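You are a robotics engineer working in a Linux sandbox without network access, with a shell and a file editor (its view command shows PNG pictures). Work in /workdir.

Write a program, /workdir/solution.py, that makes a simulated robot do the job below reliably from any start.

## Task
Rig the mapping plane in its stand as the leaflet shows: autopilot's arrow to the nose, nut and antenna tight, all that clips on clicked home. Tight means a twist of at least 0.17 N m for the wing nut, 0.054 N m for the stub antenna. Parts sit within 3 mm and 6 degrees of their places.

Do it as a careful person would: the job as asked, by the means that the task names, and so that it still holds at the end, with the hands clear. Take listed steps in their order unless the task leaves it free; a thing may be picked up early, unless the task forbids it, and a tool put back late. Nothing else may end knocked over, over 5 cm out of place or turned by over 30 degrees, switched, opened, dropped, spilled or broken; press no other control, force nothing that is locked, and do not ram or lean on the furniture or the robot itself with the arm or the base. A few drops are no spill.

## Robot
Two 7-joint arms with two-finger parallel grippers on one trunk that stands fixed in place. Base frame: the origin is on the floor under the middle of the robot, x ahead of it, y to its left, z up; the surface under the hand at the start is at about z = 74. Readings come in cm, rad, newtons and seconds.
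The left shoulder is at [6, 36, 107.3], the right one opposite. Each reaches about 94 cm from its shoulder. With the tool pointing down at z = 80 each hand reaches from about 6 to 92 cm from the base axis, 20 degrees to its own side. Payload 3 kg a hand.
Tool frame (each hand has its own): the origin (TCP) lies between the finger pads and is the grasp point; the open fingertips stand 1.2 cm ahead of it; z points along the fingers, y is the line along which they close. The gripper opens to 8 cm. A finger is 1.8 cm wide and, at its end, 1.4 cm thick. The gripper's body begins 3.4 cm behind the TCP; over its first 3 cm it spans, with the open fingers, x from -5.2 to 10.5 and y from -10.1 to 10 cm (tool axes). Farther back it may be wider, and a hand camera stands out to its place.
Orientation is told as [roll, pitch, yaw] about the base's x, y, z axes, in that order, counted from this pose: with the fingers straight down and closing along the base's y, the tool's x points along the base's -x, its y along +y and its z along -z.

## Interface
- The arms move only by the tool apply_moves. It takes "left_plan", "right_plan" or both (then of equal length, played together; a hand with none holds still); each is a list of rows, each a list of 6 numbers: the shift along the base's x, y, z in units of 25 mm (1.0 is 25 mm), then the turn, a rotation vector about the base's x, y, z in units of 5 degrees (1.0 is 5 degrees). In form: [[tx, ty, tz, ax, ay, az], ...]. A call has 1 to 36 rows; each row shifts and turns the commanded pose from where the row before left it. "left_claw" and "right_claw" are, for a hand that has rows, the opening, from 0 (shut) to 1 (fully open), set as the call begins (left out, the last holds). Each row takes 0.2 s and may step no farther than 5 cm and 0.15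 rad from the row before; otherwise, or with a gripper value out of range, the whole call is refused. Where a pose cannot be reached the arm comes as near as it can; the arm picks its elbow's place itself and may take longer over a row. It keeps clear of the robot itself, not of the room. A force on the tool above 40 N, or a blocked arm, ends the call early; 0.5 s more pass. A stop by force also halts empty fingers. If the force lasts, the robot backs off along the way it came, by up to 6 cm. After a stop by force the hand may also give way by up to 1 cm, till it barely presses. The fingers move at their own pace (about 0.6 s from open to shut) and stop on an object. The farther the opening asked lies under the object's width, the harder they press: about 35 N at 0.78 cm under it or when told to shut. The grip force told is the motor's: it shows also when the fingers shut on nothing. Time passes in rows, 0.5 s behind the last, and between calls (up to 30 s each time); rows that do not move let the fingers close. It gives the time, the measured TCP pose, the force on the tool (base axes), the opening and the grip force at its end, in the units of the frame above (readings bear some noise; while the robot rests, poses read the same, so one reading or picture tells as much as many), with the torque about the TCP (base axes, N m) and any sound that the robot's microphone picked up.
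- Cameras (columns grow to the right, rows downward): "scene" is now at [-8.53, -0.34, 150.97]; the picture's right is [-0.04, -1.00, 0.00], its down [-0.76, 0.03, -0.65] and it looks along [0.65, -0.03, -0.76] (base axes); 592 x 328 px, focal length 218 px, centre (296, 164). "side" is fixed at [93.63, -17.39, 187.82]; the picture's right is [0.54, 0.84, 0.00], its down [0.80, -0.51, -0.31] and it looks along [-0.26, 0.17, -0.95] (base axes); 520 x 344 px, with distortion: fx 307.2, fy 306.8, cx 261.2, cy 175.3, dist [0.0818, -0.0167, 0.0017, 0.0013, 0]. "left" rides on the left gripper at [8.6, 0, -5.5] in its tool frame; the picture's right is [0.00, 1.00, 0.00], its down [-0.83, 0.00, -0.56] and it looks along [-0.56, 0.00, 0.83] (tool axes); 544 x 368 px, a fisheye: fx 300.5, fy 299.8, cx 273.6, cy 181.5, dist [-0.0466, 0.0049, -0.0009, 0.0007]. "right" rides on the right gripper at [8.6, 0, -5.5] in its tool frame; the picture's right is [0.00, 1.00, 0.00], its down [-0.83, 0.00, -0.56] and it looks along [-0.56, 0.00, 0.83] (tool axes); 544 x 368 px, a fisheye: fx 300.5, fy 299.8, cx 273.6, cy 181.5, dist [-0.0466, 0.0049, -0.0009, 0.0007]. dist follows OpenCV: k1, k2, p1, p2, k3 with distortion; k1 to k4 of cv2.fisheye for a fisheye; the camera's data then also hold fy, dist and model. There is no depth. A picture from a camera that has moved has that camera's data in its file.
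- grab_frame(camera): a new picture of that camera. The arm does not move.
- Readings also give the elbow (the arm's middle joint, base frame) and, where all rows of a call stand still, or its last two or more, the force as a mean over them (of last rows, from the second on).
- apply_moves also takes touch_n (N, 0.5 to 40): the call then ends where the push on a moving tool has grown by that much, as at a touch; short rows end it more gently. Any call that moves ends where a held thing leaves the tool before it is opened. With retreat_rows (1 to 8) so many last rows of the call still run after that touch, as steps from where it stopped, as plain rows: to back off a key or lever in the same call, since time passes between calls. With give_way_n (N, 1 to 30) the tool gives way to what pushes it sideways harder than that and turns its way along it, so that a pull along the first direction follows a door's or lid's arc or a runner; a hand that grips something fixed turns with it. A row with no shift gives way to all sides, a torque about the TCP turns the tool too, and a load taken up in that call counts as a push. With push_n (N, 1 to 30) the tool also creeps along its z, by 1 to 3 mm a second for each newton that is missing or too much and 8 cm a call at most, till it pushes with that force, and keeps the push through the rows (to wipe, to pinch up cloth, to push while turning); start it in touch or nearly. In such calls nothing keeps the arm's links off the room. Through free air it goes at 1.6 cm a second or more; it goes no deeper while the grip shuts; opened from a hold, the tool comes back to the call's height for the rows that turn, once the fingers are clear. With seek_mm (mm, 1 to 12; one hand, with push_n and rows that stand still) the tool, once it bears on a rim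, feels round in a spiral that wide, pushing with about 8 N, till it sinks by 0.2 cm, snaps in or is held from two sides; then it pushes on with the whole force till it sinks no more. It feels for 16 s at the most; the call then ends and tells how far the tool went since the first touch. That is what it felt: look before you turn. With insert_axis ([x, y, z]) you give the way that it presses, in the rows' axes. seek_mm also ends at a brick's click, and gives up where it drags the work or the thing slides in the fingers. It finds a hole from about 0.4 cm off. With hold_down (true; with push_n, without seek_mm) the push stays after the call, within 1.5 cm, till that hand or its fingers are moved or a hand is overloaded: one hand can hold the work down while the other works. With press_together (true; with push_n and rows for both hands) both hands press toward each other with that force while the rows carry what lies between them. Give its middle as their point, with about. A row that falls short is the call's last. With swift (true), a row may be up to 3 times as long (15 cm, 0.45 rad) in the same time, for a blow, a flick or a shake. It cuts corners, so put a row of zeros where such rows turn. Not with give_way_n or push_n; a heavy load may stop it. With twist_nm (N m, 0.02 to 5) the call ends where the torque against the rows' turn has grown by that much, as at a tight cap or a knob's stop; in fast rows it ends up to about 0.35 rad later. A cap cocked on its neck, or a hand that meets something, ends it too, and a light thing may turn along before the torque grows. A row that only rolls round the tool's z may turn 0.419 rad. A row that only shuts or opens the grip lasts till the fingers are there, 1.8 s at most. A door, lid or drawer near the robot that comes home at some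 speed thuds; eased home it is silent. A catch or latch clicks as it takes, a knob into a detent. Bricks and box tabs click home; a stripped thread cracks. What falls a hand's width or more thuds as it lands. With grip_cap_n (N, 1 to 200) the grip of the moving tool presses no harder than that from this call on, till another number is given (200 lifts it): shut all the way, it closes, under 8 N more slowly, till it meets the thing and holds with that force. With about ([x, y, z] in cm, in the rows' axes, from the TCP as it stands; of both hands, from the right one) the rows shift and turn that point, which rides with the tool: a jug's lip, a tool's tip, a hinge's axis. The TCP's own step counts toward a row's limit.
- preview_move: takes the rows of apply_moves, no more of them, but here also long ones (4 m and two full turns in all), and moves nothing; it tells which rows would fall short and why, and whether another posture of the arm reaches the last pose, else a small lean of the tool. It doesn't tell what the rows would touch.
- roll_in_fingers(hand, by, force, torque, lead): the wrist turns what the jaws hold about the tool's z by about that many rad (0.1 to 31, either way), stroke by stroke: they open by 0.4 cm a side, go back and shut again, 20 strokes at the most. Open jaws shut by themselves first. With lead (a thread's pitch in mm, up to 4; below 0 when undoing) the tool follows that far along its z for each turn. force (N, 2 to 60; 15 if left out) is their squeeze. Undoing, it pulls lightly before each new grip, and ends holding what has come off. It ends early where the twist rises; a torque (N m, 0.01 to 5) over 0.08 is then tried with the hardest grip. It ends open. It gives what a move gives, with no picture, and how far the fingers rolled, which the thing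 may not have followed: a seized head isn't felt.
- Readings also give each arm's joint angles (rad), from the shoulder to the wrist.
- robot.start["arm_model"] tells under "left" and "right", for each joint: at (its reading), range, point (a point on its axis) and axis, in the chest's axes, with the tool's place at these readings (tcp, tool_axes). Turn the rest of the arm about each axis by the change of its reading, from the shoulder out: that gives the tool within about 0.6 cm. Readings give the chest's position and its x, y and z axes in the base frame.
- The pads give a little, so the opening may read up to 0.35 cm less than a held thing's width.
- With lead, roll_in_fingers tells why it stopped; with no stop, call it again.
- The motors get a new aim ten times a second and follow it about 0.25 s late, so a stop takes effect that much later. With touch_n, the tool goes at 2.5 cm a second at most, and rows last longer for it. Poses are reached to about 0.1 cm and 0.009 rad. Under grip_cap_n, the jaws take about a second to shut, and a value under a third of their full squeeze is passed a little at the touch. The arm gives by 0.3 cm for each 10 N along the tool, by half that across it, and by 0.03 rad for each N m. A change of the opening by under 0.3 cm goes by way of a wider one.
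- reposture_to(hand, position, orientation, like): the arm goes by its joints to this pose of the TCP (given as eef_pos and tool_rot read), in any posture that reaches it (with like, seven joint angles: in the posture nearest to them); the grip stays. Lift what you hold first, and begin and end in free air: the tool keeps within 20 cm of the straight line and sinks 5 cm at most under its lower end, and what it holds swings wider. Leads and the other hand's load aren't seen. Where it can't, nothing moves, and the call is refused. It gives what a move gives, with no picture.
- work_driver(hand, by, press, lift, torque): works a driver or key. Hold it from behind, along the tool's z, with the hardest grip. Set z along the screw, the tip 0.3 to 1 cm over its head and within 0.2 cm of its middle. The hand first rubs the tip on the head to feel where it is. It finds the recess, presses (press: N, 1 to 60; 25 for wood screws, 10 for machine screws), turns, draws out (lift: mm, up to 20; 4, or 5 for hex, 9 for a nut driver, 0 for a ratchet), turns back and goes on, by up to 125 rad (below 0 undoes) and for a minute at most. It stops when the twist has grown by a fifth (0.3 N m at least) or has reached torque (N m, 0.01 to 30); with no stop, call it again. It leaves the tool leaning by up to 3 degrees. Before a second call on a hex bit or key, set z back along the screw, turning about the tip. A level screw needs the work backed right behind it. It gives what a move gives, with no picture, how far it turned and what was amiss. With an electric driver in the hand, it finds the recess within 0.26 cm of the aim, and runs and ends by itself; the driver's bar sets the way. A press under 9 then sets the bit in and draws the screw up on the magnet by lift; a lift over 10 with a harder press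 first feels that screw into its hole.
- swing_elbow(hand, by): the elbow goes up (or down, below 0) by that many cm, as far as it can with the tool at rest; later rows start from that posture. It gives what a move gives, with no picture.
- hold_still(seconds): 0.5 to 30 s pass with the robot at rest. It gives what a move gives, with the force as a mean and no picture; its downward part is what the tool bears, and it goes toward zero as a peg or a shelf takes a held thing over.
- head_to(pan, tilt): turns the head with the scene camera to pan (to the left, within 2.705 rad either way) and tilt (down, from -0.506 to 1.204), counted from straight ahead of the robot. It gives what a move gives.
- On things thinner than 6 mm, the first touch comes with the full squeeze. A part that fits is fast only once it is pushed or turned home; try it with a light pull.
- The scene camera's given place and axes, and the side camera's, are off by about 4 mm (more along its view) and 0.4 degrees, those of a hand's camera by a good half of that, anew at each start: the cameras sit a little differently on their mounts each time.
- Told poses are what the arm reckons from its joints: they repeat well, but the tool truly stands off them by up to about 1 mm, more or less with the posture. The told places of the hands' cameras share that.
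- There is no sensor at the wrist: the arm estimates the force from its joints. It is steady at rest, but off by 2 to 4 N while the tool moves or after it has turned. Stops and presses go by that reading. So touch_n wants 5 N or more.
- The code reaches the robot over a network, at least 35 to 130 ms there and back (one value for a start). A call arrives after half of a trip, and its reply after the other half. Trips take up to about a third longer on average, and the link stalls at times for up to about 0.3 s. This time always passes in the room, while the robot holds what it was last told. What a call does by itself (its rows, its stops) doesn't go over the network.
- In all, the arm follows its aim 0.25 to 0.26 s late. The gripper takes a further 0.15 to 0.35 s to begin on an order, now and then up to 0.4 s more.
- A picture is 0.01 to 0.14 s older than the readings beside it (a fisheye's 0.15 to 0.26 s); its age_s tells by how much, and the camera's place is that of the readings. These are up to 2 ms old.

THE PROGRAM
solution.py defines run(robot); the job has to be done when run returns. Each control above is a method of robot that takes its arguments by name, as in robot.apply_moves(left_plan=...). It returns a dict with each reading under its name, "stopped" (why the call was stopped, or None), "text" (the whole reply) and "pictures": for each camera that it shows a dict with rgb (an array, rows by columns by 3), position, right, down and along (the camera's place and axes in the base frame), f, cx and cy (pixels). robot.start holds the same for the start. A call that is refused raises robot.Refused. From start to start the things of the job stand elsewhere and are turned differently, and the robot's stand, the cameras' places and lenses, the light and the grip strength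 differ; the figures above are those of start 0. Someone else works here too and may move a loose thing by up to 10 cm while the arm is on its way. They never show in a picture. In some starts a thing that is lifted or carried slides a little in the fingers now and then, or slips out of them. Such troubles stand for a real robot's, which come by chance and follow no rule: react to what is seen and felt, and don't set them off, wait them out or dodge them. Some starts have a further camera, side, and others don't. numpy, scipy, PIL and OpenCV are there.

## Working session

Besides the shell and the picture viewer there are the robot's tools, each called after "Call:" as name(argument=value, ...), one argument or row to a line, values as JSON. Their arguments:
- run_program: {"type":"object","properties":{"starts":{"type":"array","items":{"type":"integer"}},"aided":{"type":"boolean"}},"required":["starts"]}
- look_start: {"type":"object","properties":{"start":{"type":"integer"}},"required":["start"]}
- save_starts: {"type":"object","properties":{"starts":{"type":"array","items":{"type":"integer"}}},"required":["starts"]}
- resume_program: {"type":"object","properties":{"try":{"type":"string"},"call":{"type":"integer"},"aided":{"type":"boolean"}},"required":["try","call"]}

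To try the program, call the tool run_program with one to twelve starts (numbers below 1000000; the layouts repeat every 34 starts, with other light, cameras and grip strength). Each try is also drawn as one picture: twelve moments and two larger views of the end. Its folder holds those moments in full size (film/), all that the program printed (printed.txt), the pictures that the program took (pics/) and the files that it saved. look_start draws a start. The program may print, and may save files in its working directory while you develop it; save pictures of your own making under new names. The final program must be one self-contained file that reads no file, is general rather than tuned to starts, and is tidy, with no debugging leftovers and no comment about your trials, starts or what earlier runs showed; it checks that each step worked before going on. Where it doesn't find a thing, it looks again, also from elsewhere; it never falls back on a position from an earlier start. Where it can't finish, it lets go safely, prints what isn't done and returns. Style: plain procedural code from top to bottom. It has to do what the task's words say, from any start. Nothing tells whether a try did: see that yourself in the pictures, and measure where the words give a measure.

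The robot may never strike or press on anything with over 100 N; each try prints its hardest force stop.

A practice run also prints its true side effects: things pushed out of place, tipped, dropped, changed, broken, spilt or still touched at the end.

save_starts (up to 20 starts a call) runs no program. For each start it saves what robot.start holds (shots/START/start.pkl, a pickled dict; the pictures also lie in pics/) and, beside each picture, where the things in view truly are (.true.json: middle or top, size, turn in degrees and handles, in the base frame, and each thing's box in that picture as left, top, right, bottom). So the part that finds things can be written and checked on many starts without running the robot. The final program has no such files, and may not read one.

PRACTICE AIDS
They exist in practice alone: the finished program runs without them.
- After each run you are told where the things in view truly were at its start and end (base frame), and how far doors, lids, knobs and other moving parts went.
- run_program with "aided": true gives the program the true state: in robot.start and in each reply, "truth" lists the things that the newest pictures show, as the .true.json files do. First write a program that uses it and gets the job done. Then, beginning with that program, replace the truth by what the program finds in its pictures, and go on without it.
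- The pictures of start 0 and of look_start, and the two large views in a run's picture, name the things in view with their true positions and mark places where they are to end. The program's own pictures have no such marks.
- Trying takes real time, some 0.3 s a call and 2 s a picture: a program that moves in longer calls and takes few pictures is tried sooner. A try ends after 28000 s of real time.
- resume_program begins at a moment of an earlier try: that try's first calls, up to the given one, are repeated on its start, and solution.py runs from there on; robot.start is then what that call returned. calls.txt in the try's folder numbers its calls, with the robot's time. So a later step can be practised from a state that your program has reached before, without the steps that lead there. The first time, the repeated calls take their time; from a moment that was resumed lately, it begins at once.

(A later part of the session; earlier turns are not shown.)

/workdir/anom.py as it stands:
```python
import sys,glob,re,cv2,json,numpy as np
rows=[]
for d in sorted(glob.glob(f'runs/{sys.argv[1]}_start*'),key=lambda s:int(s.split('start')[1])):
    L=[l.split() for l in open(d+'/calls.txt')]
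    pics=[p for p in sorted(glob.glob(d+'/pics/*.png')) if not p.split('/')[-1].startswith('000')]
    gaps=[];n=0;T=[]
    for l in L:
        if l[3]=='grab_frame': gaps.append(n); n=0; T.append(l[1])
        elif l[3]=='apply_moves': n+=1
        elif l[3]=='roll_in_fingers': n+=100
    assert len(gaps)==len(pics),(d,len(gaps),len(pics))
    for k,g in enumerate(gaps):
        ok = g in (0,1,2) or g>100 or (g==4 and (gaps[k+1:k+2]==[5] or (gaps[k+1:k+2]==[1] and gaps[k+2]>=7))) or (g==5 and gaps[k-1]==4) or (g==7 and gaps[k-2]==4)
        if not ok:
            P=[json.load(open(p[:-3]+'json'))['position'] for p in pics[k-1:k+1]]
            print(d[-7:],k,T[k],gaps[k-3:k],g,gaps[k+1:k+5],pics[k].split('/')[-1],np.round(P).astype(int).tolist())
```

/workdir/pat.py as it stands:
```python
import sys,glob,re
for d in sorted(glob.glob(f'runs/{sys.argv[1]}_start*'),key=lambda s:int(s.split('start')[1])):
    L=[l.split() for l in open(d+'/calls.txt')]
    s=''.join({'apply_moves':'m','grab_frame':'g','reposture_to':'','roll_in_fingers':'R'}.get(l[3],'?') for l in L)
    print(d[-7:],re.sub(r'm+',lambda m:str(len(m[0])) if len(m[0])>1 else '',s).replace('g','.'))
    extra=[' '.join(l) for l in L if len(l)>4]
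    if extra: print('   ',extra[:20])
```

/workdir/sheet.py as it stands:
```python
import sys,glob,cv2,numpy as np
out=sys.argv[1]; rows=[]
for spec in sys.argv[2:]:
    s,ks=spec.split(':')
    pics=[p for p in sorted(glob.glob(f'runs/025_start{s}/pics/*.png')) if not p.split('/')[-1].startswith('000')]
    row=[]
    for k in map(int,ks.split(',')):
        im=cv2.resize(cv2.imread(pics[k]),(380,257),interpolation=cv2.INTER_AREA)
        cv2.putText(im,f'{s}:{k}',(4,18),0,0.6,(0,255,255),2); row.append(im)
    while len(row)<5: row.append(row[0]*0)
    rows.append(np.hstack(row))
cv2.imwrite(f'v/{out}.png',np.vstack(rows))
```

```bash
cd /workdir; sed -i "s#runs/025_start{s}#runs/{RUN}_start{s}#; s#^out=sys.argv\[1\]#import os; RUN=os.environ.get('RUN','026'); out=sys.argv[1]#" sheet.py; python pat.py 026 | grep -E "153|154|163|t71|t72|t75"; sed -n 1,275p src/60_plan.py
```

```text
start71 ............2..4..7...4..7...4..7.2..4.5..2...4..4..7...3.......2..4..7.2..4.5...6.........5..7.2..4.5...4.5...4.5...4..7.2..4..4...............3....3...............3...................3...................3..................2.3...................3...................3...............3....3.....3..............3
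start72 ............2..4..10...4..7...4..7.2..4.5...4..7.2..4..8.2..10...4.5...4..7.2..4.5.2..4.5.2..4..7.2..4..7...4.3.3RRR4R2...4..7...4.5.2..4..7.2..4.5.2..4..7...4..8...4..7...4..7...9.......5.......3.......3.......3.......3.......3.......3.......3.......3
start75 ............2..4..7.2..4.5...4..7...4..7...4..7.2..4.5..3..............3.............2.........4.5..3.........4..7...4.5.2..9....2....2....2.3..2..4.5...4..7......4.5.2..4.5...4.5.3..4..7.....2.....9.............4..7.3.......3.......3.......3.......3.......3.......3.......3.......3.......3
tart153 ............2..4..7...3.........4..7...4.5...6..7.2..4.5...4.5...10.2..4.5...4.5.......4.5.......4..7...4..7...4.5...4..7.2..9....2.....8.....2.....4.5...3....2.....4.4.....2.....4..7..3........4.......2.........4..7...4..3RRR4R2...4..7.2..4..7...4.5...4..7.3..4..7.2..4..7.2..4..7...13...4.5...4..6.3.3.........9.........4.........4.........4.........4.7..2.....4..7...4..3RR4R4R2.
tart154 ............2..4..7...3.......2..4..7.2..4..7.2..9.2..4..7...4..7...4.5...4.5...7.........5..7.2..4.5...4.5...4.5...4.5...4..7.2..4.5...7...............3...............3..........3.2....2..3....4.5...4..7...4..3RRR4R2...4.5...4..7.2..4.5.2..4.5.2..4..7.2..4.5...4..7.2..7.........4.5.......7.7.......4..7.2..4..8.8.2..4..7...4..8...4..7.3...............2.........2.3...................2..........3.......................3......3......................3......2.3.3........3...2...........2.........2.3............2........2..........2.......4.......2................3.2.2.4.2.......2.........3.3...........2........3....3
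tart163 ............2..4..7...4..7.2..4.5...4..7.2..4..7.2..4..7.2..4..7.2..4.5...10...4.5...4.5...4.5...4..7.3.......3....2.....4.5...16...7.2..4......9.......3....2...3....2...3....2...5....2...3.3...2...3


# ---------------------------------------------------------------- room for the hand

MAP_CELL, MAP_STEP = 0.15, 0.11
MAP_CORNER, MAP_SIZE = np.array([10.0, -84.0]), (760, 1120)
MARGINS = (0.15, 0.5, 1.0, 1.7)


def shell(solids, spacing):
    """Points on the faces of convex solids."""
    points = np.vstack([cover(corners[face], spacing) for corners in solids for face in ConvexHull(corners).simplices])
    points = np.vstack([*solids, points])
    return points[thinned(points, spacing)].astype(np.float32)


FINGER_POINTS = shell([corners for _, corners in SHAPES["finger"][0]] + [box(span(0.88), (0, 1.4), (0, 1.2))], 0.3)
BODY_POINTS = shell([np.vstack([box(span(2.1), span(10.1), [-3.4]), box(span(3.1), span(10.4), (-6.5, -11.0))]),
                     box((-5.2, -2.5), span(1.7), (-7.7, -3.9)),
                     carry(shift(9.15, 0, -6.25) @ turn(y=-0.6), box(span(1.1), span(1.2), span(1.0))),
                     mirrored([(2.5, 0.6, -8.0), (2.5, 0.6, -9.0), (8.6, 0.6, -6.1), (8.6, 0.6, -7.0)])], 0.7)
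KEY_POINTS = BODY_POINTS[BODY_POINTS[:, 2] > -7.8][spread_out(BODY_POINTS[BODY_POINTS[:, 2] > -7.8], 90)]
WRIST_POINTS = shell([post(0, 0, [(5.5, -11.0), (5.5, -28.0)], 10)], 2.0)
BALL_POINTS = shell([post(0, 0, [(2.5, -6.0), (5.5, -3.5), (6.5, 0), (5.5, 3.5)], 8)], 2.2)


def map_cells(points):
    cells = ((points[..., :2] - MAP_CORNER) / MAP_CELL + 0.5).astype(np.int32)
    return np.clip(cells[..., 0], 0, MAP_SIZE[0] - 1), np.clip(cells[..., 1], 0, MAP_SIZE[1] - 1)


def height_maps(things):
    """How high the things stand over the table, grown by each of the margins."""
    return drawn_maps(tuple((kind, tuple(pose.ravel())) for kind, pose in things))


@functools.lru_cache(8)
def drawn_maps(things):
    heights = np.zeros(MAP_SIZE, np.uint8)
    for kind, pose in things:
        points = carry(np.reshape(pose, (4, 4)), MODELS[kind].skin)
        steps = np.clip(np.round((points[:, 2] - job.table) / MAP_STEP), 1, 238).astype(np.uint8)
        np.maximum.at(heights, map_cells(points), steps)
    left, top, columns, rows = cv2.boundingRect(heights)
    used = np.s_[max(top - 12, 0):top + rows + 12, max(left - 12, 0):left + columns + 12]
    maps = np.zeros((len(MARGINS), *MAP_SIZE), np.uint8)
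    for k, margin in enumerate(MARGINS):
        size = 2 * round(margin / MAP_CELL) + 1
        grown = cv2.dilate(heights[used], cv2.getStructuringElement(cv2.MORPH_ELLIPSE, (size, size)))
        maps[k][used] = grown + (grown > 0) * np.uint8(0.7 * margin / MAP_STEP)
    return maps


def margins_kept(points, maps):
    """For rows of points, how many of the maps all of a row lie above."""
    cells, steps = map_cells(points), (points[..., 2] - job.table) / MAP_STEP
    return sum((steps >= heights[cells]).all(-1).astype(int) for heights in maps)


def placed(poses, points):
    """The points carried by each of the poses."""
    poses = np.asarray(poses, np.float32)
    return np.asarray(points, np.float32) @ poses[:, :3, :3].transpose(0, 2, 1) + poses[:, None, :3, 3]


def finger_points(opening):
    return np.vstack([carry(finger, FINGER_POINTS) for finger in finger_poses(min(opening, WIDEST))])


def arm_is_clear(hand, tools, joints, maps):
    """Whether the wrist and the forearm, which bulges toward the other arm, pass over all things."""
    _, points, axes = arm_poses(hand, joints)
    wrist, forearm, inward = points[:, 4], points[:, 3] - points[:, 4], -SIDE[hand] * axes[:, 5]
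    balls = [(wrist + part * forearm + bulge * inward)[:, None] + size * BALL_POINTS
             for part, bulge, size in ((0, 0, 1), (0.2, 0, 1), (0, 8.7, 0.8), (0.17, 7.5, 0.65))]
    return margins_kept(np.concatenate(balls + [placed(tools, WRIST_POINTS)], 1), maps[3:]) > 0


def slant(tools):
    return np.arccos(np.clip(-tools[..., 2, 2], -1, 1))


def still_open(costs):
    """The indices of the finite costs, in batches."""
    indices = np.flatnonzero(costs < np.inf)
    return [indices[first:first + 200] for first in range(0, len(indices), 200)]


def stance_costs(hand, tools, width, maps):
    """How awkward each tool pose is around a thing so wide (inf: no reach or no room), and the joints."""
    tools, fingers = np.asarray(tools), finger_points(width + 0.5)
    joints, across = np.zeros((len(tools), 7)), np.maximum(-SIDE[hand] * tools[:, 1, 3], 0)
    costs = np.where((across > 28) | (slant(tools) > 70 * DEG), np.inf, 0.015 * across)
    for pose in job.bad_spots:
        costs += 3 * (length((tools - pose)[:, :2, 3]) < 3) * (np.abs(tools - pose)[:, :3, :3].max((1, 2)) < 0.2)
    for points, lowest, grown, prices in ((KEY_POINTS, 0.3, maps[1:2], [0]), (fingers, 0.03, maps[:3], [1.2, 0.3, 0]),
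                                          (BODY_POINTS, 0.3, maps[1:], [1.0, 0.3, 0])):
        for some in still_open(costs):
            there = placed(tools[some], points)
            costs[some] += np.take([np.inf, *prices],
                                   margins_kept(there, grown) * (there[..., 2].min(1) > job.table + lowest))
    for some in still_open(costs):
        joints[some], strain = solve_arm(hand, tools[some])
        costs[some] += np.where(arm_is_clear(hand, tools[some], joints[some], maps), strain, np.inf)
    return costs, joints


# ---------------------------------------------------------------- grips and seats

SEATING, MOVING, RIGHTING, TURNING, ASKEW, PRESSING = "seating", "moving", "righting", "turning", "askew", "pressing"


def grip(width, floor, x=0.0, y=0.0, angles=(90,), rise=0, cost=0.0, uses=(SEATING, MOVING, RIGHTING)):
    """Where a part may be held: the fingers close along one of the angles and reach down to the floor."""
    ways = [(turn(z=angle * DEG) @ turn(y=rise * DEG))[:3, 0] * sign for angle in angles for sign in (1, -1)]
    return Record(width=width, floor=floor, point=np.array([x, y, floor + 0.85]), ways=ways, cost=cost, uses=uses)


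def askew_grips(long, wide, top, xs=(0,), most=90, rises=(0, 10, -10, 20, -20)):
    """For tight corners: the jaws catch the top of a block at any angle, and turn it as they close."""
    grips = []
    for x, angle, rise, bite in itertools.product(xs, range(90 - most, 91 + most, 10), rises, (1.1, 0.6)):
        along, across = np.abs([np.cos(angle * DEG), np.sin(angle * DEG)]) + 1e-6
        width = min(long * along + wide * across, (wide + 2.4 * along) / across, (long + 2.4 * across) / along)
        slope = np.sin(abs(rise) * DEG)
        off = abs(angle - 90) if most < 90 else min(angle % 90, -angle % 90)
        if width < 7.4 and (not x or abs(angle - 90) < 60):
            grips.append(grip(width + 1.7 * slope, max(top - bite - slope * width / 2, 0.15), x, 0, [angle], rise,
                              0.04 * off + 0.08 * abs(rise) + 2 * (1.1 - bite), [ASKEW]))
    return grips


def box_grips(long, wide, top, floor, xs=(0,)):
    return ([grip(wide, floor, uses=(SEATING, MOVING)), grip(long, floor, angles=[0], cost=0.2, uses=[MOVING]),
             grip(wide, 0.6 * top - 0.85, uses=[RIGHTING]), grip(long, 0.6 * top - 0.85, angles=[0], uses=[RIGHTING])]
            + askew_grips(long, wide, top, xs))


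ROUND = range(0, 180, 15)


def disc_grips(wide, floor):
    return [grip(wide, floor, angles=ROUND)] + [
        grip(wide + 0.02 * abs(rise), 0.6, angles=range(0, 180, 6), rise=rise, cost=0.08 * abs(rise), uses=[ASKEW])
        for rise in (6, -6, 11, -11)]


WINGS = (("green wing", 1), ("red wing", -1))
GRIPS = {
    "battery": box_grips(5.2, 3.2, 3.3, 2.1, (0, 1.5, -1.5)),
    "camera": box_grips(3.0, 3.6, 3.3, 2.1),
    "autopilot": box_grips(2.8, 3.0, 3.2, 2.5),
    "hatch": [grip(5.6, floor, x, cost=0.06 * x * x + floor - 0.7, uses=(MOVING, RIGHTING, SEATING)[:3 - (abs(x) > 3)])
              for x in (0, 2.5, -2.5, 5, -5) for floor in (0.7, 1.5)] + [grip(2.3, 0.3, x, rise=90, uses=[RIGHTING])
                                                                         for x in span(2.5)],
    "gps": disc_grips(3.2, 0.25),
    **{wing: [grip(2.3, 1.4, -0.6, way * 9.2), grip(1.9, 1.3, -0.6, way * 16.5, cost=1.0),
              grip(6.95, -0.6, 0.2, way * 26.3, [0], uses=[TURNING]),
              grip(7.4, -0.6, 0.15, way * 21, [0], uses=[RIGHTING])] for wing, way in WINGS},
    "clamp": [grip(5.4, 0.17), grip(7.6, 0.17, angles=[0], cost=2.5, uses=[MOVING])]
    + [grip(5.4, 0.17, x, cost=0.6, uses=[MOVING]) for x in span(2)],
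    "nut": disc_grips(2.5, 0.3) + [grip(2.5, 0.85, angles=ROUND, cost=1.0, uses=[MOVING])],
    "servo": box_grips(2.3, 1.2, 2.3, 1.1),
    "pod": [grip(2.4, 1.32, -0.4), grip(2.4, 1.32, 0.6, uses=[TURNING])] + askew_grips(9.0, 2.4, 2.4, (0.3, -2.4), 40)
    + [grip(2.4, 1.32, x, rise=rise, cost=0.3 + 0.03 * abs(rise), uses=[MOVING])
       for x in (0.3, -2.4) for rise in (0, 12, -12, 21, -21)]
    + [grip(2.4, 1.32, -2.8, rise=side * rise, uses=[RIGHTING])
       for rise in (30, 42, 52, 58, 64, 75) for side in (1, -1)],
    "winglet": [grip(0.5, 2.2, 0.5), grip(0.5, 3.6, 1.2, cost=0.6), grip(0.5, 4.5, 1.6, cost=1.2, uses=[MOVING]),
                grip(4.2, 0.38, 0.1, angles=[0], uses=[RIGHTING]), grip(5.4, 1.8, 1.2, rise=90, uses=[ASKEW])]
    + askew_grips(3.0, 0.5, 5.0, [1.5], 50),
    "tailplane": [grip(5.0, 0.15, y=y, angles=[0], cost=0.3 * abs(y)) for y in (0, 1.0, -1.0)]
    + [grip(5.1, 0.15, 0.22, -1.7 * way, [17.3 * way], cost=2.5, uses=[SEATING]) for way in (1, -1)]
    + [grip(1.0, 0.8, 0.4, uses=[PRESSING])],
    "fin": [grip(0.6, 4.6, 0.7), grip(0.6, 6.2, 1.3, cost=0.6), grip(0.6, 7.2, 1.6, cost=1.2, uses=[MOVING]),
            grip(4.8, 0.6, angles=[0], uses=[RIGHTING]), grip(3.5, 3.6, 0.8, angles=[0], rise=13, uses=[ASKEW])]
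    + askew_grips(3.2, 0.6, 7.5, [1.4], 50),
    "antenna": [grip(1.1, 4.1, angles=ROUND, uses=(SEATING, MOVING)),
                grip(1.2, 2.2, angles=ROUND, uses=(MOVING, RIGHTING))],
}
TILTS = np.array([turn(y=angle * DEG) for angle in (0, 8, -8, 16, -16, 24, -24, 30, -30, 36, -36, 41, -41, 46, -46,
                                                    54, -54)])
PAD_CORNERS = box(span(0.88), [0], (-0.5, 1.2))


def seat(kind, base, x, y, z, depth, turns=(0,), leans=(0,), tilt=31):
    """A step of the leaflet: the part's place on its base, how deep it goes in, and the turns that look alike.

    At the end of the arms' reach the part may go in at one of the leans, and the hand may tilt on it.
    """
    return Record(kind=kind, base=base, place=shift(x, y, z), depth=depth, turns=[turn(z=a * DEG) for a in turns],
                  leans=np.multiply(leans, DEG), tilt=tilt * DEG)


EITHER_WAY, ANY_WAY = (0, 180), range(0, 360, 15)
STEPS = [seat("battery", "fuselage", -15.6, 0, 4.35, 1.8, EITHER_WAY),
         seat("camera", "fuselage", -10.9, 0, 4.35, 1.8, EITHER_WAY),
         seat("autopilot", "fuselage", -7.35, 0, 4.35, 1.8),
         seat("hatch", "fuselage", -12.0, 0, 6.17, 2.4, EITHER_WAY),
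         seat("gps", "hatch", 0, 0, 2.37, 0.9, ANY_WAY),
         *[seat(wing, "fuselage", 0, 0, 8.58, 2.0) for wing, _ in WINGS],
         seat("clamp", "fuselage", 0, 0, 9.78, 1.85, EITHER_WAY),
         seat("nut", "fuselage", 0, 0, 10.58, 1.05, ANY_WAY, tilt=2),
         *[seat("servo", wing, -0.6, way * 16.49, 1.38, 0.8, EITHER_WAY) for wing, way in WINGS],
         *[seat("pod", wing, -0.6, way * 9.2, 1.36, 0.8) for wing, way in WINGS],
         *[seat("winglet", wing, -0.6, way * 26.58, 1.4, 0.8) for wing, way in WINGS],
         seat("tailplane", "fuselage", 16.02, 0, 7.95, 2.0, leans=(0, 4, 7, 9, 11, 13, 15), tilt=47),
         seat("fin", "fuselage", 16.02, 0, 8.75, 1.2, tilt=47),
         seat("antenna", "fuselage", 7.8, 0, 8.7, 0.9, ANY_WAY, (0, 1.5, 3, 4), tilt=2)]
TWIST = {"nut": 0.17, "antenna": 0.054}
CLIPS = ("hatch", "gps", "pod", "winglet", "fin")


def grip_poses(hold, pose):
    """The tool poses that take a thing at this pose by one of its grips."""
    tools = np.zeros((0, 4, 4))
    for closing in hold.ways @ pose[:3, :3].T:
        if abs(closing[2]) < 0.38:
            along = (closing * closing[2] - UP) / np.sqrt(1 - closing[2] ** 2)
            upright = shift(*carry(pose, hold.point))
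            upright[:3, :3] = np.transpose([np.cross(closing, along), closing, along])
            tools = np.vstack([tools, upright @ TILTS @ shift(z=-0.35)])
    if is_upright(pose):
        tools[:, :3, 3] += np.outer(hold.floor - placed(inverse(pose) @ tools, PAD_CORNERS)[..., 2].min(1), pose[:3, 2])
    lowest = placed(tools, PAD_CORNERS)[..., 2].min(1) - np.abs(tools[:, 2, 1]) * (hold.width / 2 + 1.7)
    tools[:, 2, 3] += np.maximum(job.table + 0.1 - lowest, 0)
    return tools[(lowest > job.table - 0.15) | (ASKEW not in hold.uses)]


def is_covered(kind, pose, others, margin):
    """Whether a wing or the tailplane reaches over the thing, or within this margin of it."""
    points = carry(pose, MODELS[kind].skin[MODELS[kind].skin_picks])
    return any(hidden_by(MODELS[other], place, points, points[0] + 1e4 * UP, margin).any()
               for other, place in others if other.endswith(("wing", "tailplane"))
               and carry(place, MODELS[other].middle)[2] > points[:, 2].mean() + 0.5)


def pick_options(kind, pose, others, use, count, tilt=np.pi):
    """For each hand and grip, the best tool poses that take the thing, with their costs and joints."""
    if is_covered(kind, pose, others, 0.1):
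        return []
    maps, options = height_maps(others), []
    with_itself = height_maps([(kind, pose)])[1:2]
    for hold in (hold for hold in GRIPS[kind] if use in hold.uses):
        tools = grip_poses(hold, pose)
        tools = tools[-tools[:, :3, 2] @ pose[:3, 2] >= np.cos(tilt)]
        for hand in HANDS:
            costs, joints = stance_costs(hand, tools, hold.width, maps)
            costs += hold.cost + 1.5 * slant(tools) + 0.15 * (hand != job.hand)
            best = np.argsort(costs)[:np.isfinite(costs).sum()]
            best = best[margins_kept(placed(tools[best], BODY_POINTS), with_itself) > 0][:count]
            if len(best):
                options.append(Record(hand=hand, hold=hold, tools=tools[best], costs=costs[best], joints=joints[best]))
    return sorted(options, key=lambda option: option.costs[0])


def moving_use(pose):
    return MOVING if is_upright(pose) else RIGHTING


def pick_cost(kind, pose, others):
    options = [] if is_covered(kind, pose, others, 1.2) else pick_options(kind, pose, others, moving_use(pose), 1)
    return options[0].costs[0] if options else np.inf


def carry_plans(pose, options, goals, others, strict=0.5):
    """Ways to take a thing from its pose to one of the goals, the best first.

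    goals are pairs of a pose and its cost; strict weighs the tool's slant there.
    """
    maps, plans = height_maps(others), []
    for option in options if goals else ():
        ends = (np.array([goal for goal, _ in goals]) @ inverse(pose) @ option.tools[:, None]).reshape(-1, 4, 4)
        costs, joints = stance_costs(option.hand, ends, option.hold.width, maps)
        swing = np.abs(joints - np.repeat(option.joints, len(goals), 0)).max(1)
```

```bash
cd /workdir && sed -n 275,530p src/60_plan.py
```

```text
        swing = np.abs(joints - np.repeat(option.joints, len(goals), 0)).max(1)
        costs += (option.costs[:, None] + [cost for _, cost in goals]).ravel() + strict * slant(ends) ** 2 + 0.1 * swing
        plans += [Record(hand=option.hand, hold=option.hold, tool=inverse(pose) @ option.tools[k // len(goals)],
                         goal=goals[k % len(goals)][0], cost=costs[k]) for k in np.flatnonzero(costs < np.inf)]
    return sorted(plans, key=lambda plan: plan.cost)


# ---------------------------------------------------------------- planning ahead

def poses_of(*left_out):
    return [(thing.kind, thing.pose) for thing in job.things
            if thing.pose is not None and not any(thing is other for other in left_out)]


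def thing_called(kind):
    return next(thing for thing in job.things if thing.kind == kind)


def loose_parts():
    return [thing for thing in job.things if thing.kind in GRIPS and not thing.seated and thing.pose is not None]


def middle_of(thing):
    return thing.last_seen if thing.pose is None else carry(thing.pose, MODELS[thing.kind].middle)


def seat_pose(step):
    base = thing_called(step.base)
    if base.seated:
        return base.pose @ step.place
    return seat_pose(next(other for other in STEPS if other.kind == step.base)) @ step.place


def seat_plans(part, pose, others):
    """Ways to take the part straight to its seat."""
    step = STEPS[part.step]
    options, home = pick_options(part.kind, pose, others, SEATING, 32, step.tilt), seat_pose(step)
    for angle in step.leans:
        leaning = raised(home, 5 * angle) @ turn(y=-angle)
        plans = carry_plans(pose, options, [(leaning @ alike, 60 * angle) for alike in step.turns], others, 6.0)
        if plans:
            return plans
    return []


def rigged_up_to(number):
    """The things that stay, with the plane as it is before this step."""
    return ([(kind, pose) for kind, pose in poses_of() if kind not in GRIPS]
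            + [(step.kind, seat_pose(step)) for step in STEPS[:number]])


def would_be_shut_in(part, number):
    """Whether this step would leave a loose part hard to get at."""
    step = STEPS[number]
    if number < 3 or not near_to([(step.kind, seat_pose(step))], part.kind, part.pose, 22.0):
        return False
    after = pick_cost(part.kind, part.pose, rigged_up_to(number + 1))
    return after > 2.2 and after >= pick_cost(part.kind, part.pose, rigged_up_to(number)) + 0.8


def room_around(others):
    """For each map cell, how far it is to the nearest thing or to the table's edge."""
    free = job.top & (height_maps(others)[0] == 0)
    return cv2.distanceTransform(free.astype(np.uint8), cv2.DIST_L2, 3) * MAP_CELL


def free_places(part, stance, count):
    """Poses and costs for the part, standing that way up, at so many bare spots in each strip of the table."""
    model, target = MODELS[part.kind], carry(seat_pose(STEPS[part.step]), MODELS[part.kind].middle)
    rigged = rigged_up_to(len(STEPS))
    room = room_around(rigged + poses_of(part))
    headroom = room_around([(kind, pose) for kind, pose in rigged if kind != "rest"])
    spots = np.array(list(itertools.product(range(36, 85, 2), range(-62, 63, 2), [job.table])))
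    worth = (0.4 * np.minimum(room[map_cells(spots)] - model.radius, 5)
             + 0.2 * np.minimum(headroom[map_cells(spots)], 12)
             - 0.02 * (length(spots - middle_of(part)) + length(spots - target))
             - sum(length(spots - place) < model.radius + 14 for place in part.keep_off) * 3.0)
    centred, places = shift(*-carry(stance, model.middle)[:2]) @ stance, []
    for strip in (0, 1, 2, 3) * count:
        best = np.where(np.digitize(spots[:, 1], (-27, 0, 27)) == strip, worth, -np.inf).argmax()
        spot, value = spots[best], worth[best]
        worth[length(spots - spot) < 9] = -np.inf
        for angle in np.arange(0, 360, 30) * DEG:
            goal = shift(*spot) @ turn(z=angle) @ centred
            spare = room[map_cells(carry(goal, model.skin[model.skin_picks]))].min()
            if spare > 1.0:
                places.append((goal, 0.3 * max(3 - spare, 0) - value))
    return places


def rocking_path(kind, pose, tool):
    """Tool poses that let a leaning part, which pivots between the fingers, down onto its foot."""
    corners, twist = carry(pose, MODELS[kind].corners), np.r_[0, 0, 0, turn_between(pose, at_rest(kind, pose))]
    straighten, pivot, path = -0.4 * twist * (length(twist) > 45 * DEG), corners[corners[:, 2].argmin()], []
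    for share in np.linspace(0, 1, int(length(twist) / (2.5 * DEG)) + 2):
        rocked, there = nudged(SAME, share * twist, pivot), nudged(tool, share * straighten, tool[:3, 3])
        there[:3, 3] = carry(rocked, tool[:3, 3]) + (pivot[2] - carry(rocked, corners)[:, 2].min()) * UP
        path.append(raised(there, max(job.table + 0.1 - carry(there, PAD_CORNERS)[:, 2].min(), 0)))
    return path


def turning_plans(part, pose, others):
    """Ways to turn a long part over: it is taken by one end, stood on the other, and let down beyond that."""
    options, goals = pick_options(part.kind, pose, others, TURNING, 40), []
    for (goal, cost), angle in itertools.product(free_places(part, SAME, 4) if options else (), (1.1, 1.25, 1.4)):
        along = MODELS[part.kind].middle - options[0].hold.point
        leaning = resting(part.kind, goal, np.sin(angle) * np.round(along / length(along)) - np.cos(angle) * UP)
        goals.append((raised(leaning, job.table), cost + 4 * angle))
    return [plan for plan in carry_plans(pose, options, goals, others)[:80]
            for way in [rocking_path(part.kind, plan.goal, plan.goal @ plan.tool)[::-5]]
            if np.isfinite(stance_costs(plan.hand, way, WIDEST, height_maps(others))[0]).all()]


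def righting_plans(part, pose, others):
    """Ways to give a fallen part a quarter turn: taken with the hand tilted one way, set down tilted the other."""
    if lean(pose) > 130 * DEG and any(TURNING in hold.uses for hold in GRIPS[part.kind]):
        return turning_plans(part, pose, others)
    if lean(pose) > 130 * DEG or part.kind == "hatch" and abs(pose[2, 1]) > 0.7:
        downs = [down for down in SIDES if down in FALLEN.get(part.kind, ()) and abs(pose[2, :3] @ down) < 0.7]
    else:
        downs = [-UP]
    askew = 0.9 if part.kind == "pod" else 0.15
    shorts = (19, 30, 40) if part.kind == "pod" or 105 * DEG < lean(pose) < 130 * DEG else (0, 7, 13, 16, 19)
    options, plans = pick_options(part.kind, pose, others, RIGHTING, 400), []
    for down in np.array(downs):
        fitting, goals = [], []
        for option in options:
            level = np.abs(option.tools[:, :3, 1] @ np.transpose([UP, pose[:3, :3] @ down])).max(1) < askew
            if level.any():
                fitting.append(changed(option, tools=option.tools[level], costs=option.costs[level],
                                       joints=option.joints[level]))
        for goal, cost in free_places(part, resting(part.kind, SAME, down), 3) if fitting else ():
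            for short in np.radians(shorts):
                leaning = resting(part.kind, goal, np.cos(short) * down - np.sin(short) * pose[2, :3])
                goals.append((raised(leaning, job.table), cost + 6 * short + 36 * short ** 2))
        plans += carry_plans(pose, fitting, goals, others)
    return sorted(plans, key=lambda plan: plan.cost)


def best_onward(part, plans):
    """Of ways to set a part down, the best one from whose end it can go on toward its seat in its turn."""
    later = rigged_up_to(part.step) + [(other.kind, other.pose) for other in loose_parts() if other.step > part.step]
    plans = list({id(plan.goal): plan for plan in plans[::-1]}.values())
    plans.sort(key=lambda plan: plan.cost)
    totals = []
    for plan in plans:
        pose = raised(at_rest(part.kind, plan.goal), job.table)
        upright = is_upright(pose)
        onward = seat_plans(part, pose, later) if upright else righting_plans(part, pose, poses_of(part))
        totals.append(plan.cost + (onward[0].cost if onward else np.inf) + 9 * is_covered(part.kind, pose, later, 2.0))
        if np.isfinite(totals).sum() >= (8 if upright else 3) and (min(totals) < plan.cost + 4 or not upright):
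            break
    return plans[np.argmin(totals)] if plans else None


def righting_plan(part, others):
    return None if is_upright(part.pose) else best_onward(part, righting_plans(part, part.pose, others))


def aside_plan(part, others, use=None):
    """The best way to set a part down, the same way up, on bare table."""
    options = pick_options(part.kind, part.pose, others, use or moving_use(part.pose), 4)[:4]
    goals = free_places(part, raised(at_rest(part.kind, part.pose), 0.2), 4) if options else []
    return best_onward(part, carry_plans(part.pose, options, goals, others))


def askew_plan(part, others):
    return aside_plan(part, others, ASKEW)


def bearing_points(part):
    """The foot of a part, and places on its top that lie well over it."""
    skin = carry(part.pose, MODELS[part.kind].skin)
    foot = skin[skin[:, 2] < skin[:, 2].min() + 0.2]
    points = np.vstack([foot.mean(0) + share * (foot[spread_out(foot, count)] - foot.mean(0))
                        for share, count in ((0, 1), (0.35, 4), (0.7, 8))])
    points = points[thinned(points - points[0], 0.6)]
    points[:, 2] = [skin[length((skin - point)[:, :2]) < 0.7, 2].max(initial=0) for point in points]
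    return foot, points


def fingertip_poses(opening):
    """Tool poses that set the lowest fingertip on the origin."""
    rises = (4, -4, 12, -12, 22, -22) if opening else (0, 12, -12, 22, -22)
    tools = np.vstack([turn(z=yaw * DEG) @ DOWN @ TILTS[:11] @ turn(x=rise * DEG)
                       for yaw in range(0, 360, 10) for rise in rises])
    tips = placed(tools, box(span(0.61), span(1.43 + opening / 2), [1.2]))
    bearing = tips[..., 2:] < tips[..., 2:].min(1, keepdims=True) + 0.01
    tools[:, :3, 3] = -(tips * bearing).sum(1) / bearing.sum(1)
    return tools


def open_ways(part, others):
    """The best few straight shifts over bare table after which the part can be gripped, with their costs."""
    low = height_maps([(kind, pose) for kind, pose in others if pose[2, 3] < job.table + 3])
    outline, ways = carry(part.pose, MODELS[part.kind].skin[MODELS[part.kind].skin_picks]), []
    for way in np.vstack([ring(0, 0, 0, distance, 16) for distance in (2.0, 4.0, 6.5, 9.0, 13.0, 18.0)]):
        if length(way) > 10 and len(ways) > 11:
            break
        track = outline + 0.2 * UP + np.linspace(0.6 / length(way), 1, 15)[:, None, None] * way
        spare = margins_kept(track, low[:2])
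        if spare.all() and (np.diff(spare) >= 0).all() and spare[-1] == 2 and job.top[map_cells(track)].all():
            cost = pick_cost(part.kind, shift(*way) @ part.pose, others) + 0.012 * way @ way
            if cost < np.inf:
                ways.append((cost, way))
    return sorted(ways, key=lambda pair: pair[0])[:12]


def slide_plan(part, others, opening=0.0):
    """A way to slide a low or fallen part, under a fingertip, to where it can be gripped."""
    (foot, spots), turns = bearing_points(part), fingertip_poses(opening)
    if spots[:, 2].max() > job.table + 4 and is_upright(part.pose):
        return None
    maps, points, tools = height_maps(others), np.repeat(spots, len(turns), 0), np.tile(turns, (len(spots), 1, 1))
    tools[:, :3, 3] += points
    first = np.array([stance_costs(hand, tools, opening, maps)[0] + 3 * slant(tools) for hand in HANDS])
    plans = []
    for cost, way in open_ways(part, others) if first.min() < np.inf else ():
        ahead, astray, _ = ((points - middle_of(part)) @ turn(z=np.arctan2(way[1], way[0]))[:3, :3]).T
        tipping = 0.9 * (points[:, 2] - job.table) - ((foot @ way).max() - points @ way) / length(way)
        costs = cost + first + np.abs(astray) + 0.5 * np.maximum(-ahead, 0) + 6 * np.maximum(tipping, 0)
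        for hand, row in zip(HANDS, costs):
            best = np.argsort(row)[:min(300, np.isfinite(row).sum())]
            totals = row[best] + np.mean([stance_costs(hand, shift(*share * way) @ tools[best], opening, maps)[0]
                                          for share in np.linspace(0.125, 1, 8)], 0)
            plans += [Record(hand=hand, tool=inverse(part.pose) @ tools[k], opening=opening, way=way, cost=total)
                      for k, total in zip(best, totals) if total < np.inf]
    return min(plans, key=lambda plan: plan.cost, default=None)


def corner_plan(part, others):
    """A finger of the open hand gets farther into a corner than the shut pair."""
    return slide_plan(part, others, WIDEST)


def clearing_plan(part, waiting=()):
    """The next move toward having a part upright and easy to get at: the part to move, and how."""
    part.keep_off, waiting = [middle_of(other) for other in waiting], (*waiting, part)
    near = [other for other in loose_parts() if not any(other is one for one in waiting)
            and near_to([(other.kind, other.pose)], part.kind, part.pose, 11.0)]
    near.sort(key=lambda other: length(carry(other.pose, MODELS[other.kind].skin) - middle_of(part)).min())
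    for planner in (righting_plan, aside_plan, askew_plan, slide_plan, corner_plan):
        plan = planner(part, poses_of(part))
        if plan:
            return part, plan
        if planner is not righting_plan and near and len(waiting) < 4 and planner(part, poses_of(part, *near)):
            hindrance = next(other for count, other in enumerate(near, 1)
                             if count == len(near) or planner(part, poses_of(part, *near[:count])))
            move = clearing_plan(hindrance, waiting)
            if move:
                return move
    return None
```

```bash
cd /workdir && cut -c1-125 src/75_look.py; python anom.py 026 | grep -E "t71|t72|t75|163" | awk '{print}' | cut -c1-120 | grep -v " 3 \[1, 1, 1, 1\]"
```

```text
# ---------------------------------------------------------------- looking

KIT = (("leaflet", 1), ("green wing", 1), ("red wing", 1), ("rest", 2), ("hatch", 1), ("tailplane", 1), ("pod", 2),
       ("clamp", 1), ("battery", 1), ("camera", 1), ("autopilot", 1), ("fin", 1), ("winglet", 2), ("antenna", 1),
       ("gps", 1), ("nut", 1), ("servo", 2))

# How high over the table a fallen part may lie: on it, on the stand or another part, or on the plane.
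LEVELS = (0, 0.8, 2.2, 4.4, 6.1, 8.4, 9.8)

# In the fingers these show only their edge, so a small slide cannot be told.
EDGE_ON = ("winglet", "fin")


def new_thing(kind, pose):
    step = next((number for number, step in enumerate(STEPS) if step.kind == kind), None)
    return Record(kind=kind, pose=pose, step=step, seated=step is None, last_seen=None, upset=False, doubted=False,
                  moves=0, staged=False, keep_off=[])


def lose(thing):
    if thing.pose is not None:
        thing.last_seen, thing.pose, thing.upset = middle_of(thing), None, True


def sweep(stations):
    """Pictures from both hands, side by side high over the table."""
    views = []
    for x, y, pitch, opening in stations:
        move_both({hand: shift(x, y + SIDE[hand] * 26, job.table + 32) @ turn(y=pitch * DEG) @ DOWN for hand in HANDS},
                  opening)
        views += [take_view(hand) for hand in HANDS]
    return views


def survey():
    """Find out how the cameras sit on the hands, and where the table and all things on it are."""
    views = sweep([(53, 0, 24, 8), (53, 21, 24, 6), (72, 18, 8, 4), (75, 0, 8, 8), (72, -18, 8, 7), (53, -21, 24, 3)])
    for hand in HANDS:
        own = [view for view in views if view.hand == hand]
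        told = np.mean([inverse(view.tool) @ view.told for view in own], 0)
        told[:3, :3] = Rotation.from_matrix(told[:3, :3]).as_matrix()
        job.mount[hand] = fit_mount(own, told)
        for view in own:
            view.pose = view.tool @ job.mount[hand]
    for stations in ([], [(46, -16, 10, 8), (62, -16, 30, 8), (62, 16, 30, 8), (46, 16, 10, 8)]):
        views += sweep(stations)
        volume = paint_volume(views, MAP_CORNER, MAP_CORNER + np.multiply(MAP_SIZE, MAP_CELL), job.table)
        job.things = [new_thing(kind, pose) for pose in find(views, volume, "fuselage", 1, [])
                      for kind in ("fuselage", "stand")]
        if job.things:
            break
    else:
        raise Trouble("the plane is nowhere to be seen")
    job.top = cv2.resize(volume.top, MAP_SIZE[::-1], interpolation=cv2.INTER_NEAREST) > 0
    strike_out(volume, "stand", thing_called("stand").pose)
    for kind, count in KIT:
        poses = find(views, volume, kind, count, poses_of())
        job.things += [new_thing(kind, pose) for pose in poses + [None] * (count - len(poses))]
    for number in {thing.step for thing in loose_parts()}:
        part_for(number)
    note("survey", {k: v[:3] for k, v in DEBUG.items() if len(v) > dict(KIT).get(k, 1) or not v})  # DEV


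def look_around(place, radius, height, count):
    """Pictures of a place from so many sides."""
    views, maps = [], height_maps(poses_of())
    turns = [turn(z=yaw * DEG) @ turn(y=pitch * DEG) @ DOWN @ shift(*-job.mount["left"][:3, 3])
             for yaw in range(0, 360, 30) for pitch in (-20, 0, 15, 30)]
    for eye in place + ring(0, 0, height, radius, count):
        tools = np.vstack([shift(*eye) @ shift(-back, 0, up) @ turns for back in (0, 8, 16) for up in (0, 6)])
        cameras = tools @ job.mount["left"]
        rays = place - cameras[:, :3, 3]
        askance = np.arccos((rays * (cameras[:, :3, 2] - 0.15 * cameras[:, :3, 1])).sum(1) / length(rays) / 1.02)
        tight = margins_kept(placed(tools, np.vstack([KEY_POINTS, finger_points(WIDEST)[::20]])), maps[3:]) == 0
        costs = np.array([stance_costs(hand, tools, WIDEST, maps)[0] + 6 * askance ** 2 + 1.5 * (hand != job.hand)
                          + 0.2 * length(cameras[:, :3, 3] - eye) + 0.2 * length(tools[:, :3, 0] - job.aim[hand][:3, 0])
                          + 5 * tight for hand in HANDS])
        hand, k = np.unravel_index(costs.argmin(), costs.shape)
        if costs.min() < np.inf:
            work_with(HANDS[hand])
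            travel(job.hand, tools[k], WIDEST)
            views.append(take_view(job.hand))
    return views


def find_missing(views, place, levels):
    """Look in pictures of a place for all things that are lost, and then closely at the parts that turn up."""
    for level in levels:
        wanted = [thing for thing in job.things if thing.pose is None and (not level or thing.last_seen is not None)]
        if not wanted:
            break
        volume = paint_volume(views, place[:2] - 30, place[:2] + 30, job.table + level)
        for kind, pose in poses_of():
            strike_out(volume, kind, pose)
        for thing in wanted:
            thing.pose = next(iter(find(views, volume, thing.kind, 1, poses_of(), thing.upset)), None)
            note("looked for", thing.kind, level, DEBUG[thing.kind][:3], thing.pose is not None and thing.pose[:3, 3])  # DEV
        for thing in wanted:
            last_seen = thing.last_seen
            if thing.pose is not None and thing.kind in GRIPS:
                examine(thing, 0.35)
            thing.last_seen, thing.staged = last_seen if thing.pose is None else None, False


def examine(part, least):
    """Make sure of a part, and of which way up it lies, from close by on four sides."""
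    views = look_around(middle_of(part), 11.0, 13 + MODELS[part.kind].radius, 4)
    others = near_to(poses_of(part), part.kind, part.pose)
    score, part.pose = which_way_up(views, part.kind, part.pose, others, job.table)
    note("examined", part.kind, score, middle_of(part), "up", part.pose[2, :3], DEBUG["way"])  # DEV
    if score < least:
        lose(part)


def search(thing):
    """Look for a thing around where it was last."""
    place = np.r_[thing.last_seen[:2], job.table]
    find_missing(look_around(place, 9.0, 27, 3), place, LEVELS)
    thing.last_seen = None


def uncover(part):
    """Look all over the table for a part, and then under the wings."""
    for place in itertools.product((45, 75), (45, 15, -15, -45), [job.table]):
        if part.pose is None:
            find_missing(look_around(np.array(place), 12.0, 27, 3), np.array(place), LEVELS[:1])
    if part.pose is None:
        wing = next((thing for thing in loose_parts() if thing.kind.endswith("wing") and not thing.moves), None)
        if not wing or not move_aside(wing):
            raise Hopeless(f"the {part.kind} is nowhere to be seen")


def fit_again(thing, views, reaches):
    """A thing's pose fitted anew, and its agreement with the last picture that should show it."""
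    others = near_to(poses_of(thing), thing.kind, thing.pose)
    if thing.kind == "fuselage":
        spread = [0.15, 0.15, 0.06, 0.001, 0.001, 0.002]
    elif thing.kind.endswith("wing") or is_propped(thing.kind, thing.pose):
        spread = [0.3, 0.3, 0.3, 0.05, 0.05, 0.05]
    else:
        spread = [0.3, 0.3, 0.06, 0.004, 0.004, 0.05]
    pose = fit_pose(views, thing.kind, thing.pose, spread, others, reaches)
    if not thing.seated:
        views = [max(views[::-1], key=lambda view: min(share_in_sight(view, thing.kind, pose, others), 0.6))]
    return pose, agreement(views, thing.kind, pose, others)


def refit(thing, views, reaches):
    """Fit a thing anew to close pictures; tells whether it may still be there."""
    pose, score = fit_again(thing, views, reaches)
    share = max(share_in_sight(view, thing.kind, pose, near_to(poses_of(thing), thing.kind, pose)) for view in views)
    note("refit", thing.kind, pose[:3, 3] - thing.pose[:3, 3], turn_between(thing.pose, pose) / DEG, score, "seen", share)  #
    if score > 0.3:
        thing.pose = pose
    return score > (0.08 if thing.doubted else 0.18) or share < 0.3


def strayed(view):
    """The loose parts that this picture should show well, and does not."""
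    return [part for part in loose_parts() if length(middle_of(part) - view.pose[:3, 3]) < 30
            and share_in_sight(view, part.kind, part.pose, poses_of(part)) > 0.9
            and fit_again(part, [view], (8, 4, 3))[1] < 0.12]


def refit_load(views):
    """See how the held part has slid or turned in the fingers; tells whether it can be made out."""
    kind, held = job.load.part.kind, job.load.held
    own = [changed(view, tool=SAME, pose=job.mount[view.hand], load=[]) for view in views[-1:]]
    steps = [(0, 0, down, 0, tilt, 0) for down, tilt in ((0, 0), (0.5, 0), (1.2, 0), (0.2, 0.2), (0.2, -0.2))]
    spread = [0.2, 0.05, 0.4, 0.02, 0.15, 0.02]
    if ASKEW in job.load.hold.uses:
        steps += [np.r_[0, 0, 0, share * turn_onto(axis * np.sign(axis[1]), (0, 1, 0))]
                  for axis in held[:3, :3].T if abs(axis[1]) > 0.4 for share in (0.5, 1)]
        spread = [0.4, 0.2, 0.4, 0.15, 0.15, 0.15]
    fits = [fit_pose(own, kind, nudged(held, np.array(step), 0.35 * UP), spread, (), (14, 8, 4, 3)) for step in steps]
    scores = [agreement(own, kind, fit) + 0.05 * (fit is fits[0]) for fit in fits]
    wide = fits[np.argmax(scores)]
    pose = fit_pose(own, kind, wide, [0.03, 0.05, 0.2, 0.005, 0.04, 0.005], (), (4, 3), expected=held)
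    m = MODELS[kind].middle  # DEV
    note("in hand", kind, "wide", carry(wide, m) - carry(held, m), turn_between(held, wide) / DEG, agreement(own, kind, wide)
         carry(pose, m) - carry(held, m), turn_between(held, pose) / DEG, agreement(own, kind, pose))  # DEV
    if agreement(own, kind, wide) > agreement(own, kind, pose) + 0.08:
        pose = wide
    corners = MODELS[kind].corners
    least = 0.35 if kind in EDGE_ON else 0.15
    if length(carry(pose, corners) - carry(held, corners)).mean() > least and max(scores) > 0.3:
        note("SLID")  # DEV
        job.load.held = pose
        views[-1].load = [(kind, views[-1].tool @ pose)]
    return max(scores) > 0.22
start71 35 185.2 [2, 1, 1] 4 [1, 4, 1, 7] 135_left.png [[68, -47, 90], [60, 47, 93]]
start71 60 330.1 [5, 1, 1] 6 [1, 1, 1, 1] 229_left.png [[33, 52, 87], [44, 46, 101]]
start71 69 374.3 [1, 1, 1] 5 [1, 7, 2, 1] 254_left.png [[37, 39, 87], [58, 9, 100]]
start71 71 389.1 [1, 5, 1] 7 [2, 1, 4, 5] 265_left.png [[63, 9, 95], [63, 9, 98]]
start71 91 515.8 [7, 2, 1] 4 [1, 4, 1, 1] 349_left.png [[76, 35, 82], [65, 0, 98]]
start71 93 524.9 [1, 4, 1] 4 [1, 1, 1, 1] 356_left.png [[65, 0, 94], [65, 0, 101]]
start71 108 629.5 [1, 1, 1] 3 [1, 1, 1, 3] 397_left.png [[53, -11, 98], [61, 0, 101]]
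start71 237 1476.9 [1, 1, 1] 3 [1, 1, 1, 3] 726_right.png [[41, -35, 95], [67, -1, 100]]
start72 16 72.0 [1, 4, 1] 10 [1, 1, 4, 1] 050_right.png [[36, 0, 91], [36, 0, 94]]
start72 40 231.0 [1, 4, 1] 8 [2, 1, 10, 1] 164_right.png [[55, -6, 92], [55, -6, 96]]
start72 43 265.5 [8, 2, 1] 10 [1, 1, 4, 5] 182_left.png [[82, 39, 82], [76, 41, 91]]
start72 73 461.3 [7, 1, 1] 4 [3, 411, 1, 1] 309_left.png [[73, 26, 83], [54, -4, 99]]
start72 74 464.6 [1, 1, 4] 3 [411, 1, 1, 4] 313_left.png [[54, -4, 99], [53, -4, 95]]
start72 103 829.8 [1, 4, 1] 8 [1, 1, 4, 1] 455_right.png [[50, -9, 94], [50, -9, 98]]
start72 116 912.3 [7, 1, 1] 9 [1, 1, 1, 1] 509_right.png [[84, -46, 83], [76, -4, 101]]
start72 123 955.1 [1, 1, 1] 5 [1, 1, 1, 1] 527_right.png [[71, -19, 96], [79, -9, 101]]
start75 98 553.6 [5, 2, 1] 9 [1, 1, 1, 2] 345_right.png [[60, 0, 87], [74, -17, 101]]
start75 111 635.5 [1, 1, 2] 3 [1, 2, 1, 4] 380_right.png [[59, -32, 99], [48, -44, 99]]
start75 137 817.3 [1, 4, 5] 3 [1, 4, 1, 7] 481_right.png [[54, -35, 93], [62, -71, 94]]
start75 151 916.7 [1, 1, 1] 9 [1, 1, 1, 1] 534_right.png [[41, 15, 83], [64, 11, 101]]
tart163 52 355.5 [5, 1, 1] 10 [1, 1, 4, 5] 225_right.png [[96, -41, 87], [90, -38, 96]]
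tart163 77 526.7 [1, 1, 1] 3 [1, 1, 1, 2] 318_right.png [[81, -20, 92], [90, -9, 101]]
tart163 90 616.1 [5, 1, 1] 16 [1, 1, 7, 2] 371_right.png [[90, -13, 87], [96, -30, 96]]
tart163 93 632.3 [16, 1, 1] 7 [2, 1, 4, 1] 383_right.png [[94, -27, 86], [96, -25, 101]]
tart163 96 654.8 [7, 2, 1] 4 [1, 1, 1, 1] 394_right.png [[83, -33, 101], [91, -25, 92]]
tart163 102 698.2 [1, 1, 1] 9 [1, 1, 1, 1] 417_right.png [[78, -22, 81], [83, -6, 101]]
tart163 109 745.0 [1, 1, 1] 3 [1, 1, 1, 2] 438_right.png [[77, -20, 92], [86, -10, 101]]
tart163 116 793.1 [2, 1, 1] 3 [1, 1, 1, 2] 461_right.png [[77, -21, 92], [86, -10, 101]]
tart163 123 841.8 [2, 1, 1] 3 [1, 1, 1, 2] 483_right.png [[77, -21, 92], [86, -10, 101]]
tart163 130 885.3 [2, 1, 1] 5 [1, 1, 1, 2] 503_right.png [[77, -20, 92], [86, -10, 101]]
tart163 137 927.1 [2, 1, 1] 3 [3, 1, 1, 2] 521_right.png [[77, -20, 98], [86, -9, 101]]
tart163 138 936.5 [1, 1, 3] 3 [1, 1, 2, 1] 525_right.png [[86, -9, 101], [72, -2, 101]]
```

```bash
cd /workdir && python sheet.py a1 71:92,93,94,95,96 72:115,116,120,122,124 75:147,150,151,160,164 75:165,166,167,168,171 163:75,76,88,89,90 163:100,101,102,106,107
```

```text
(no output)
```

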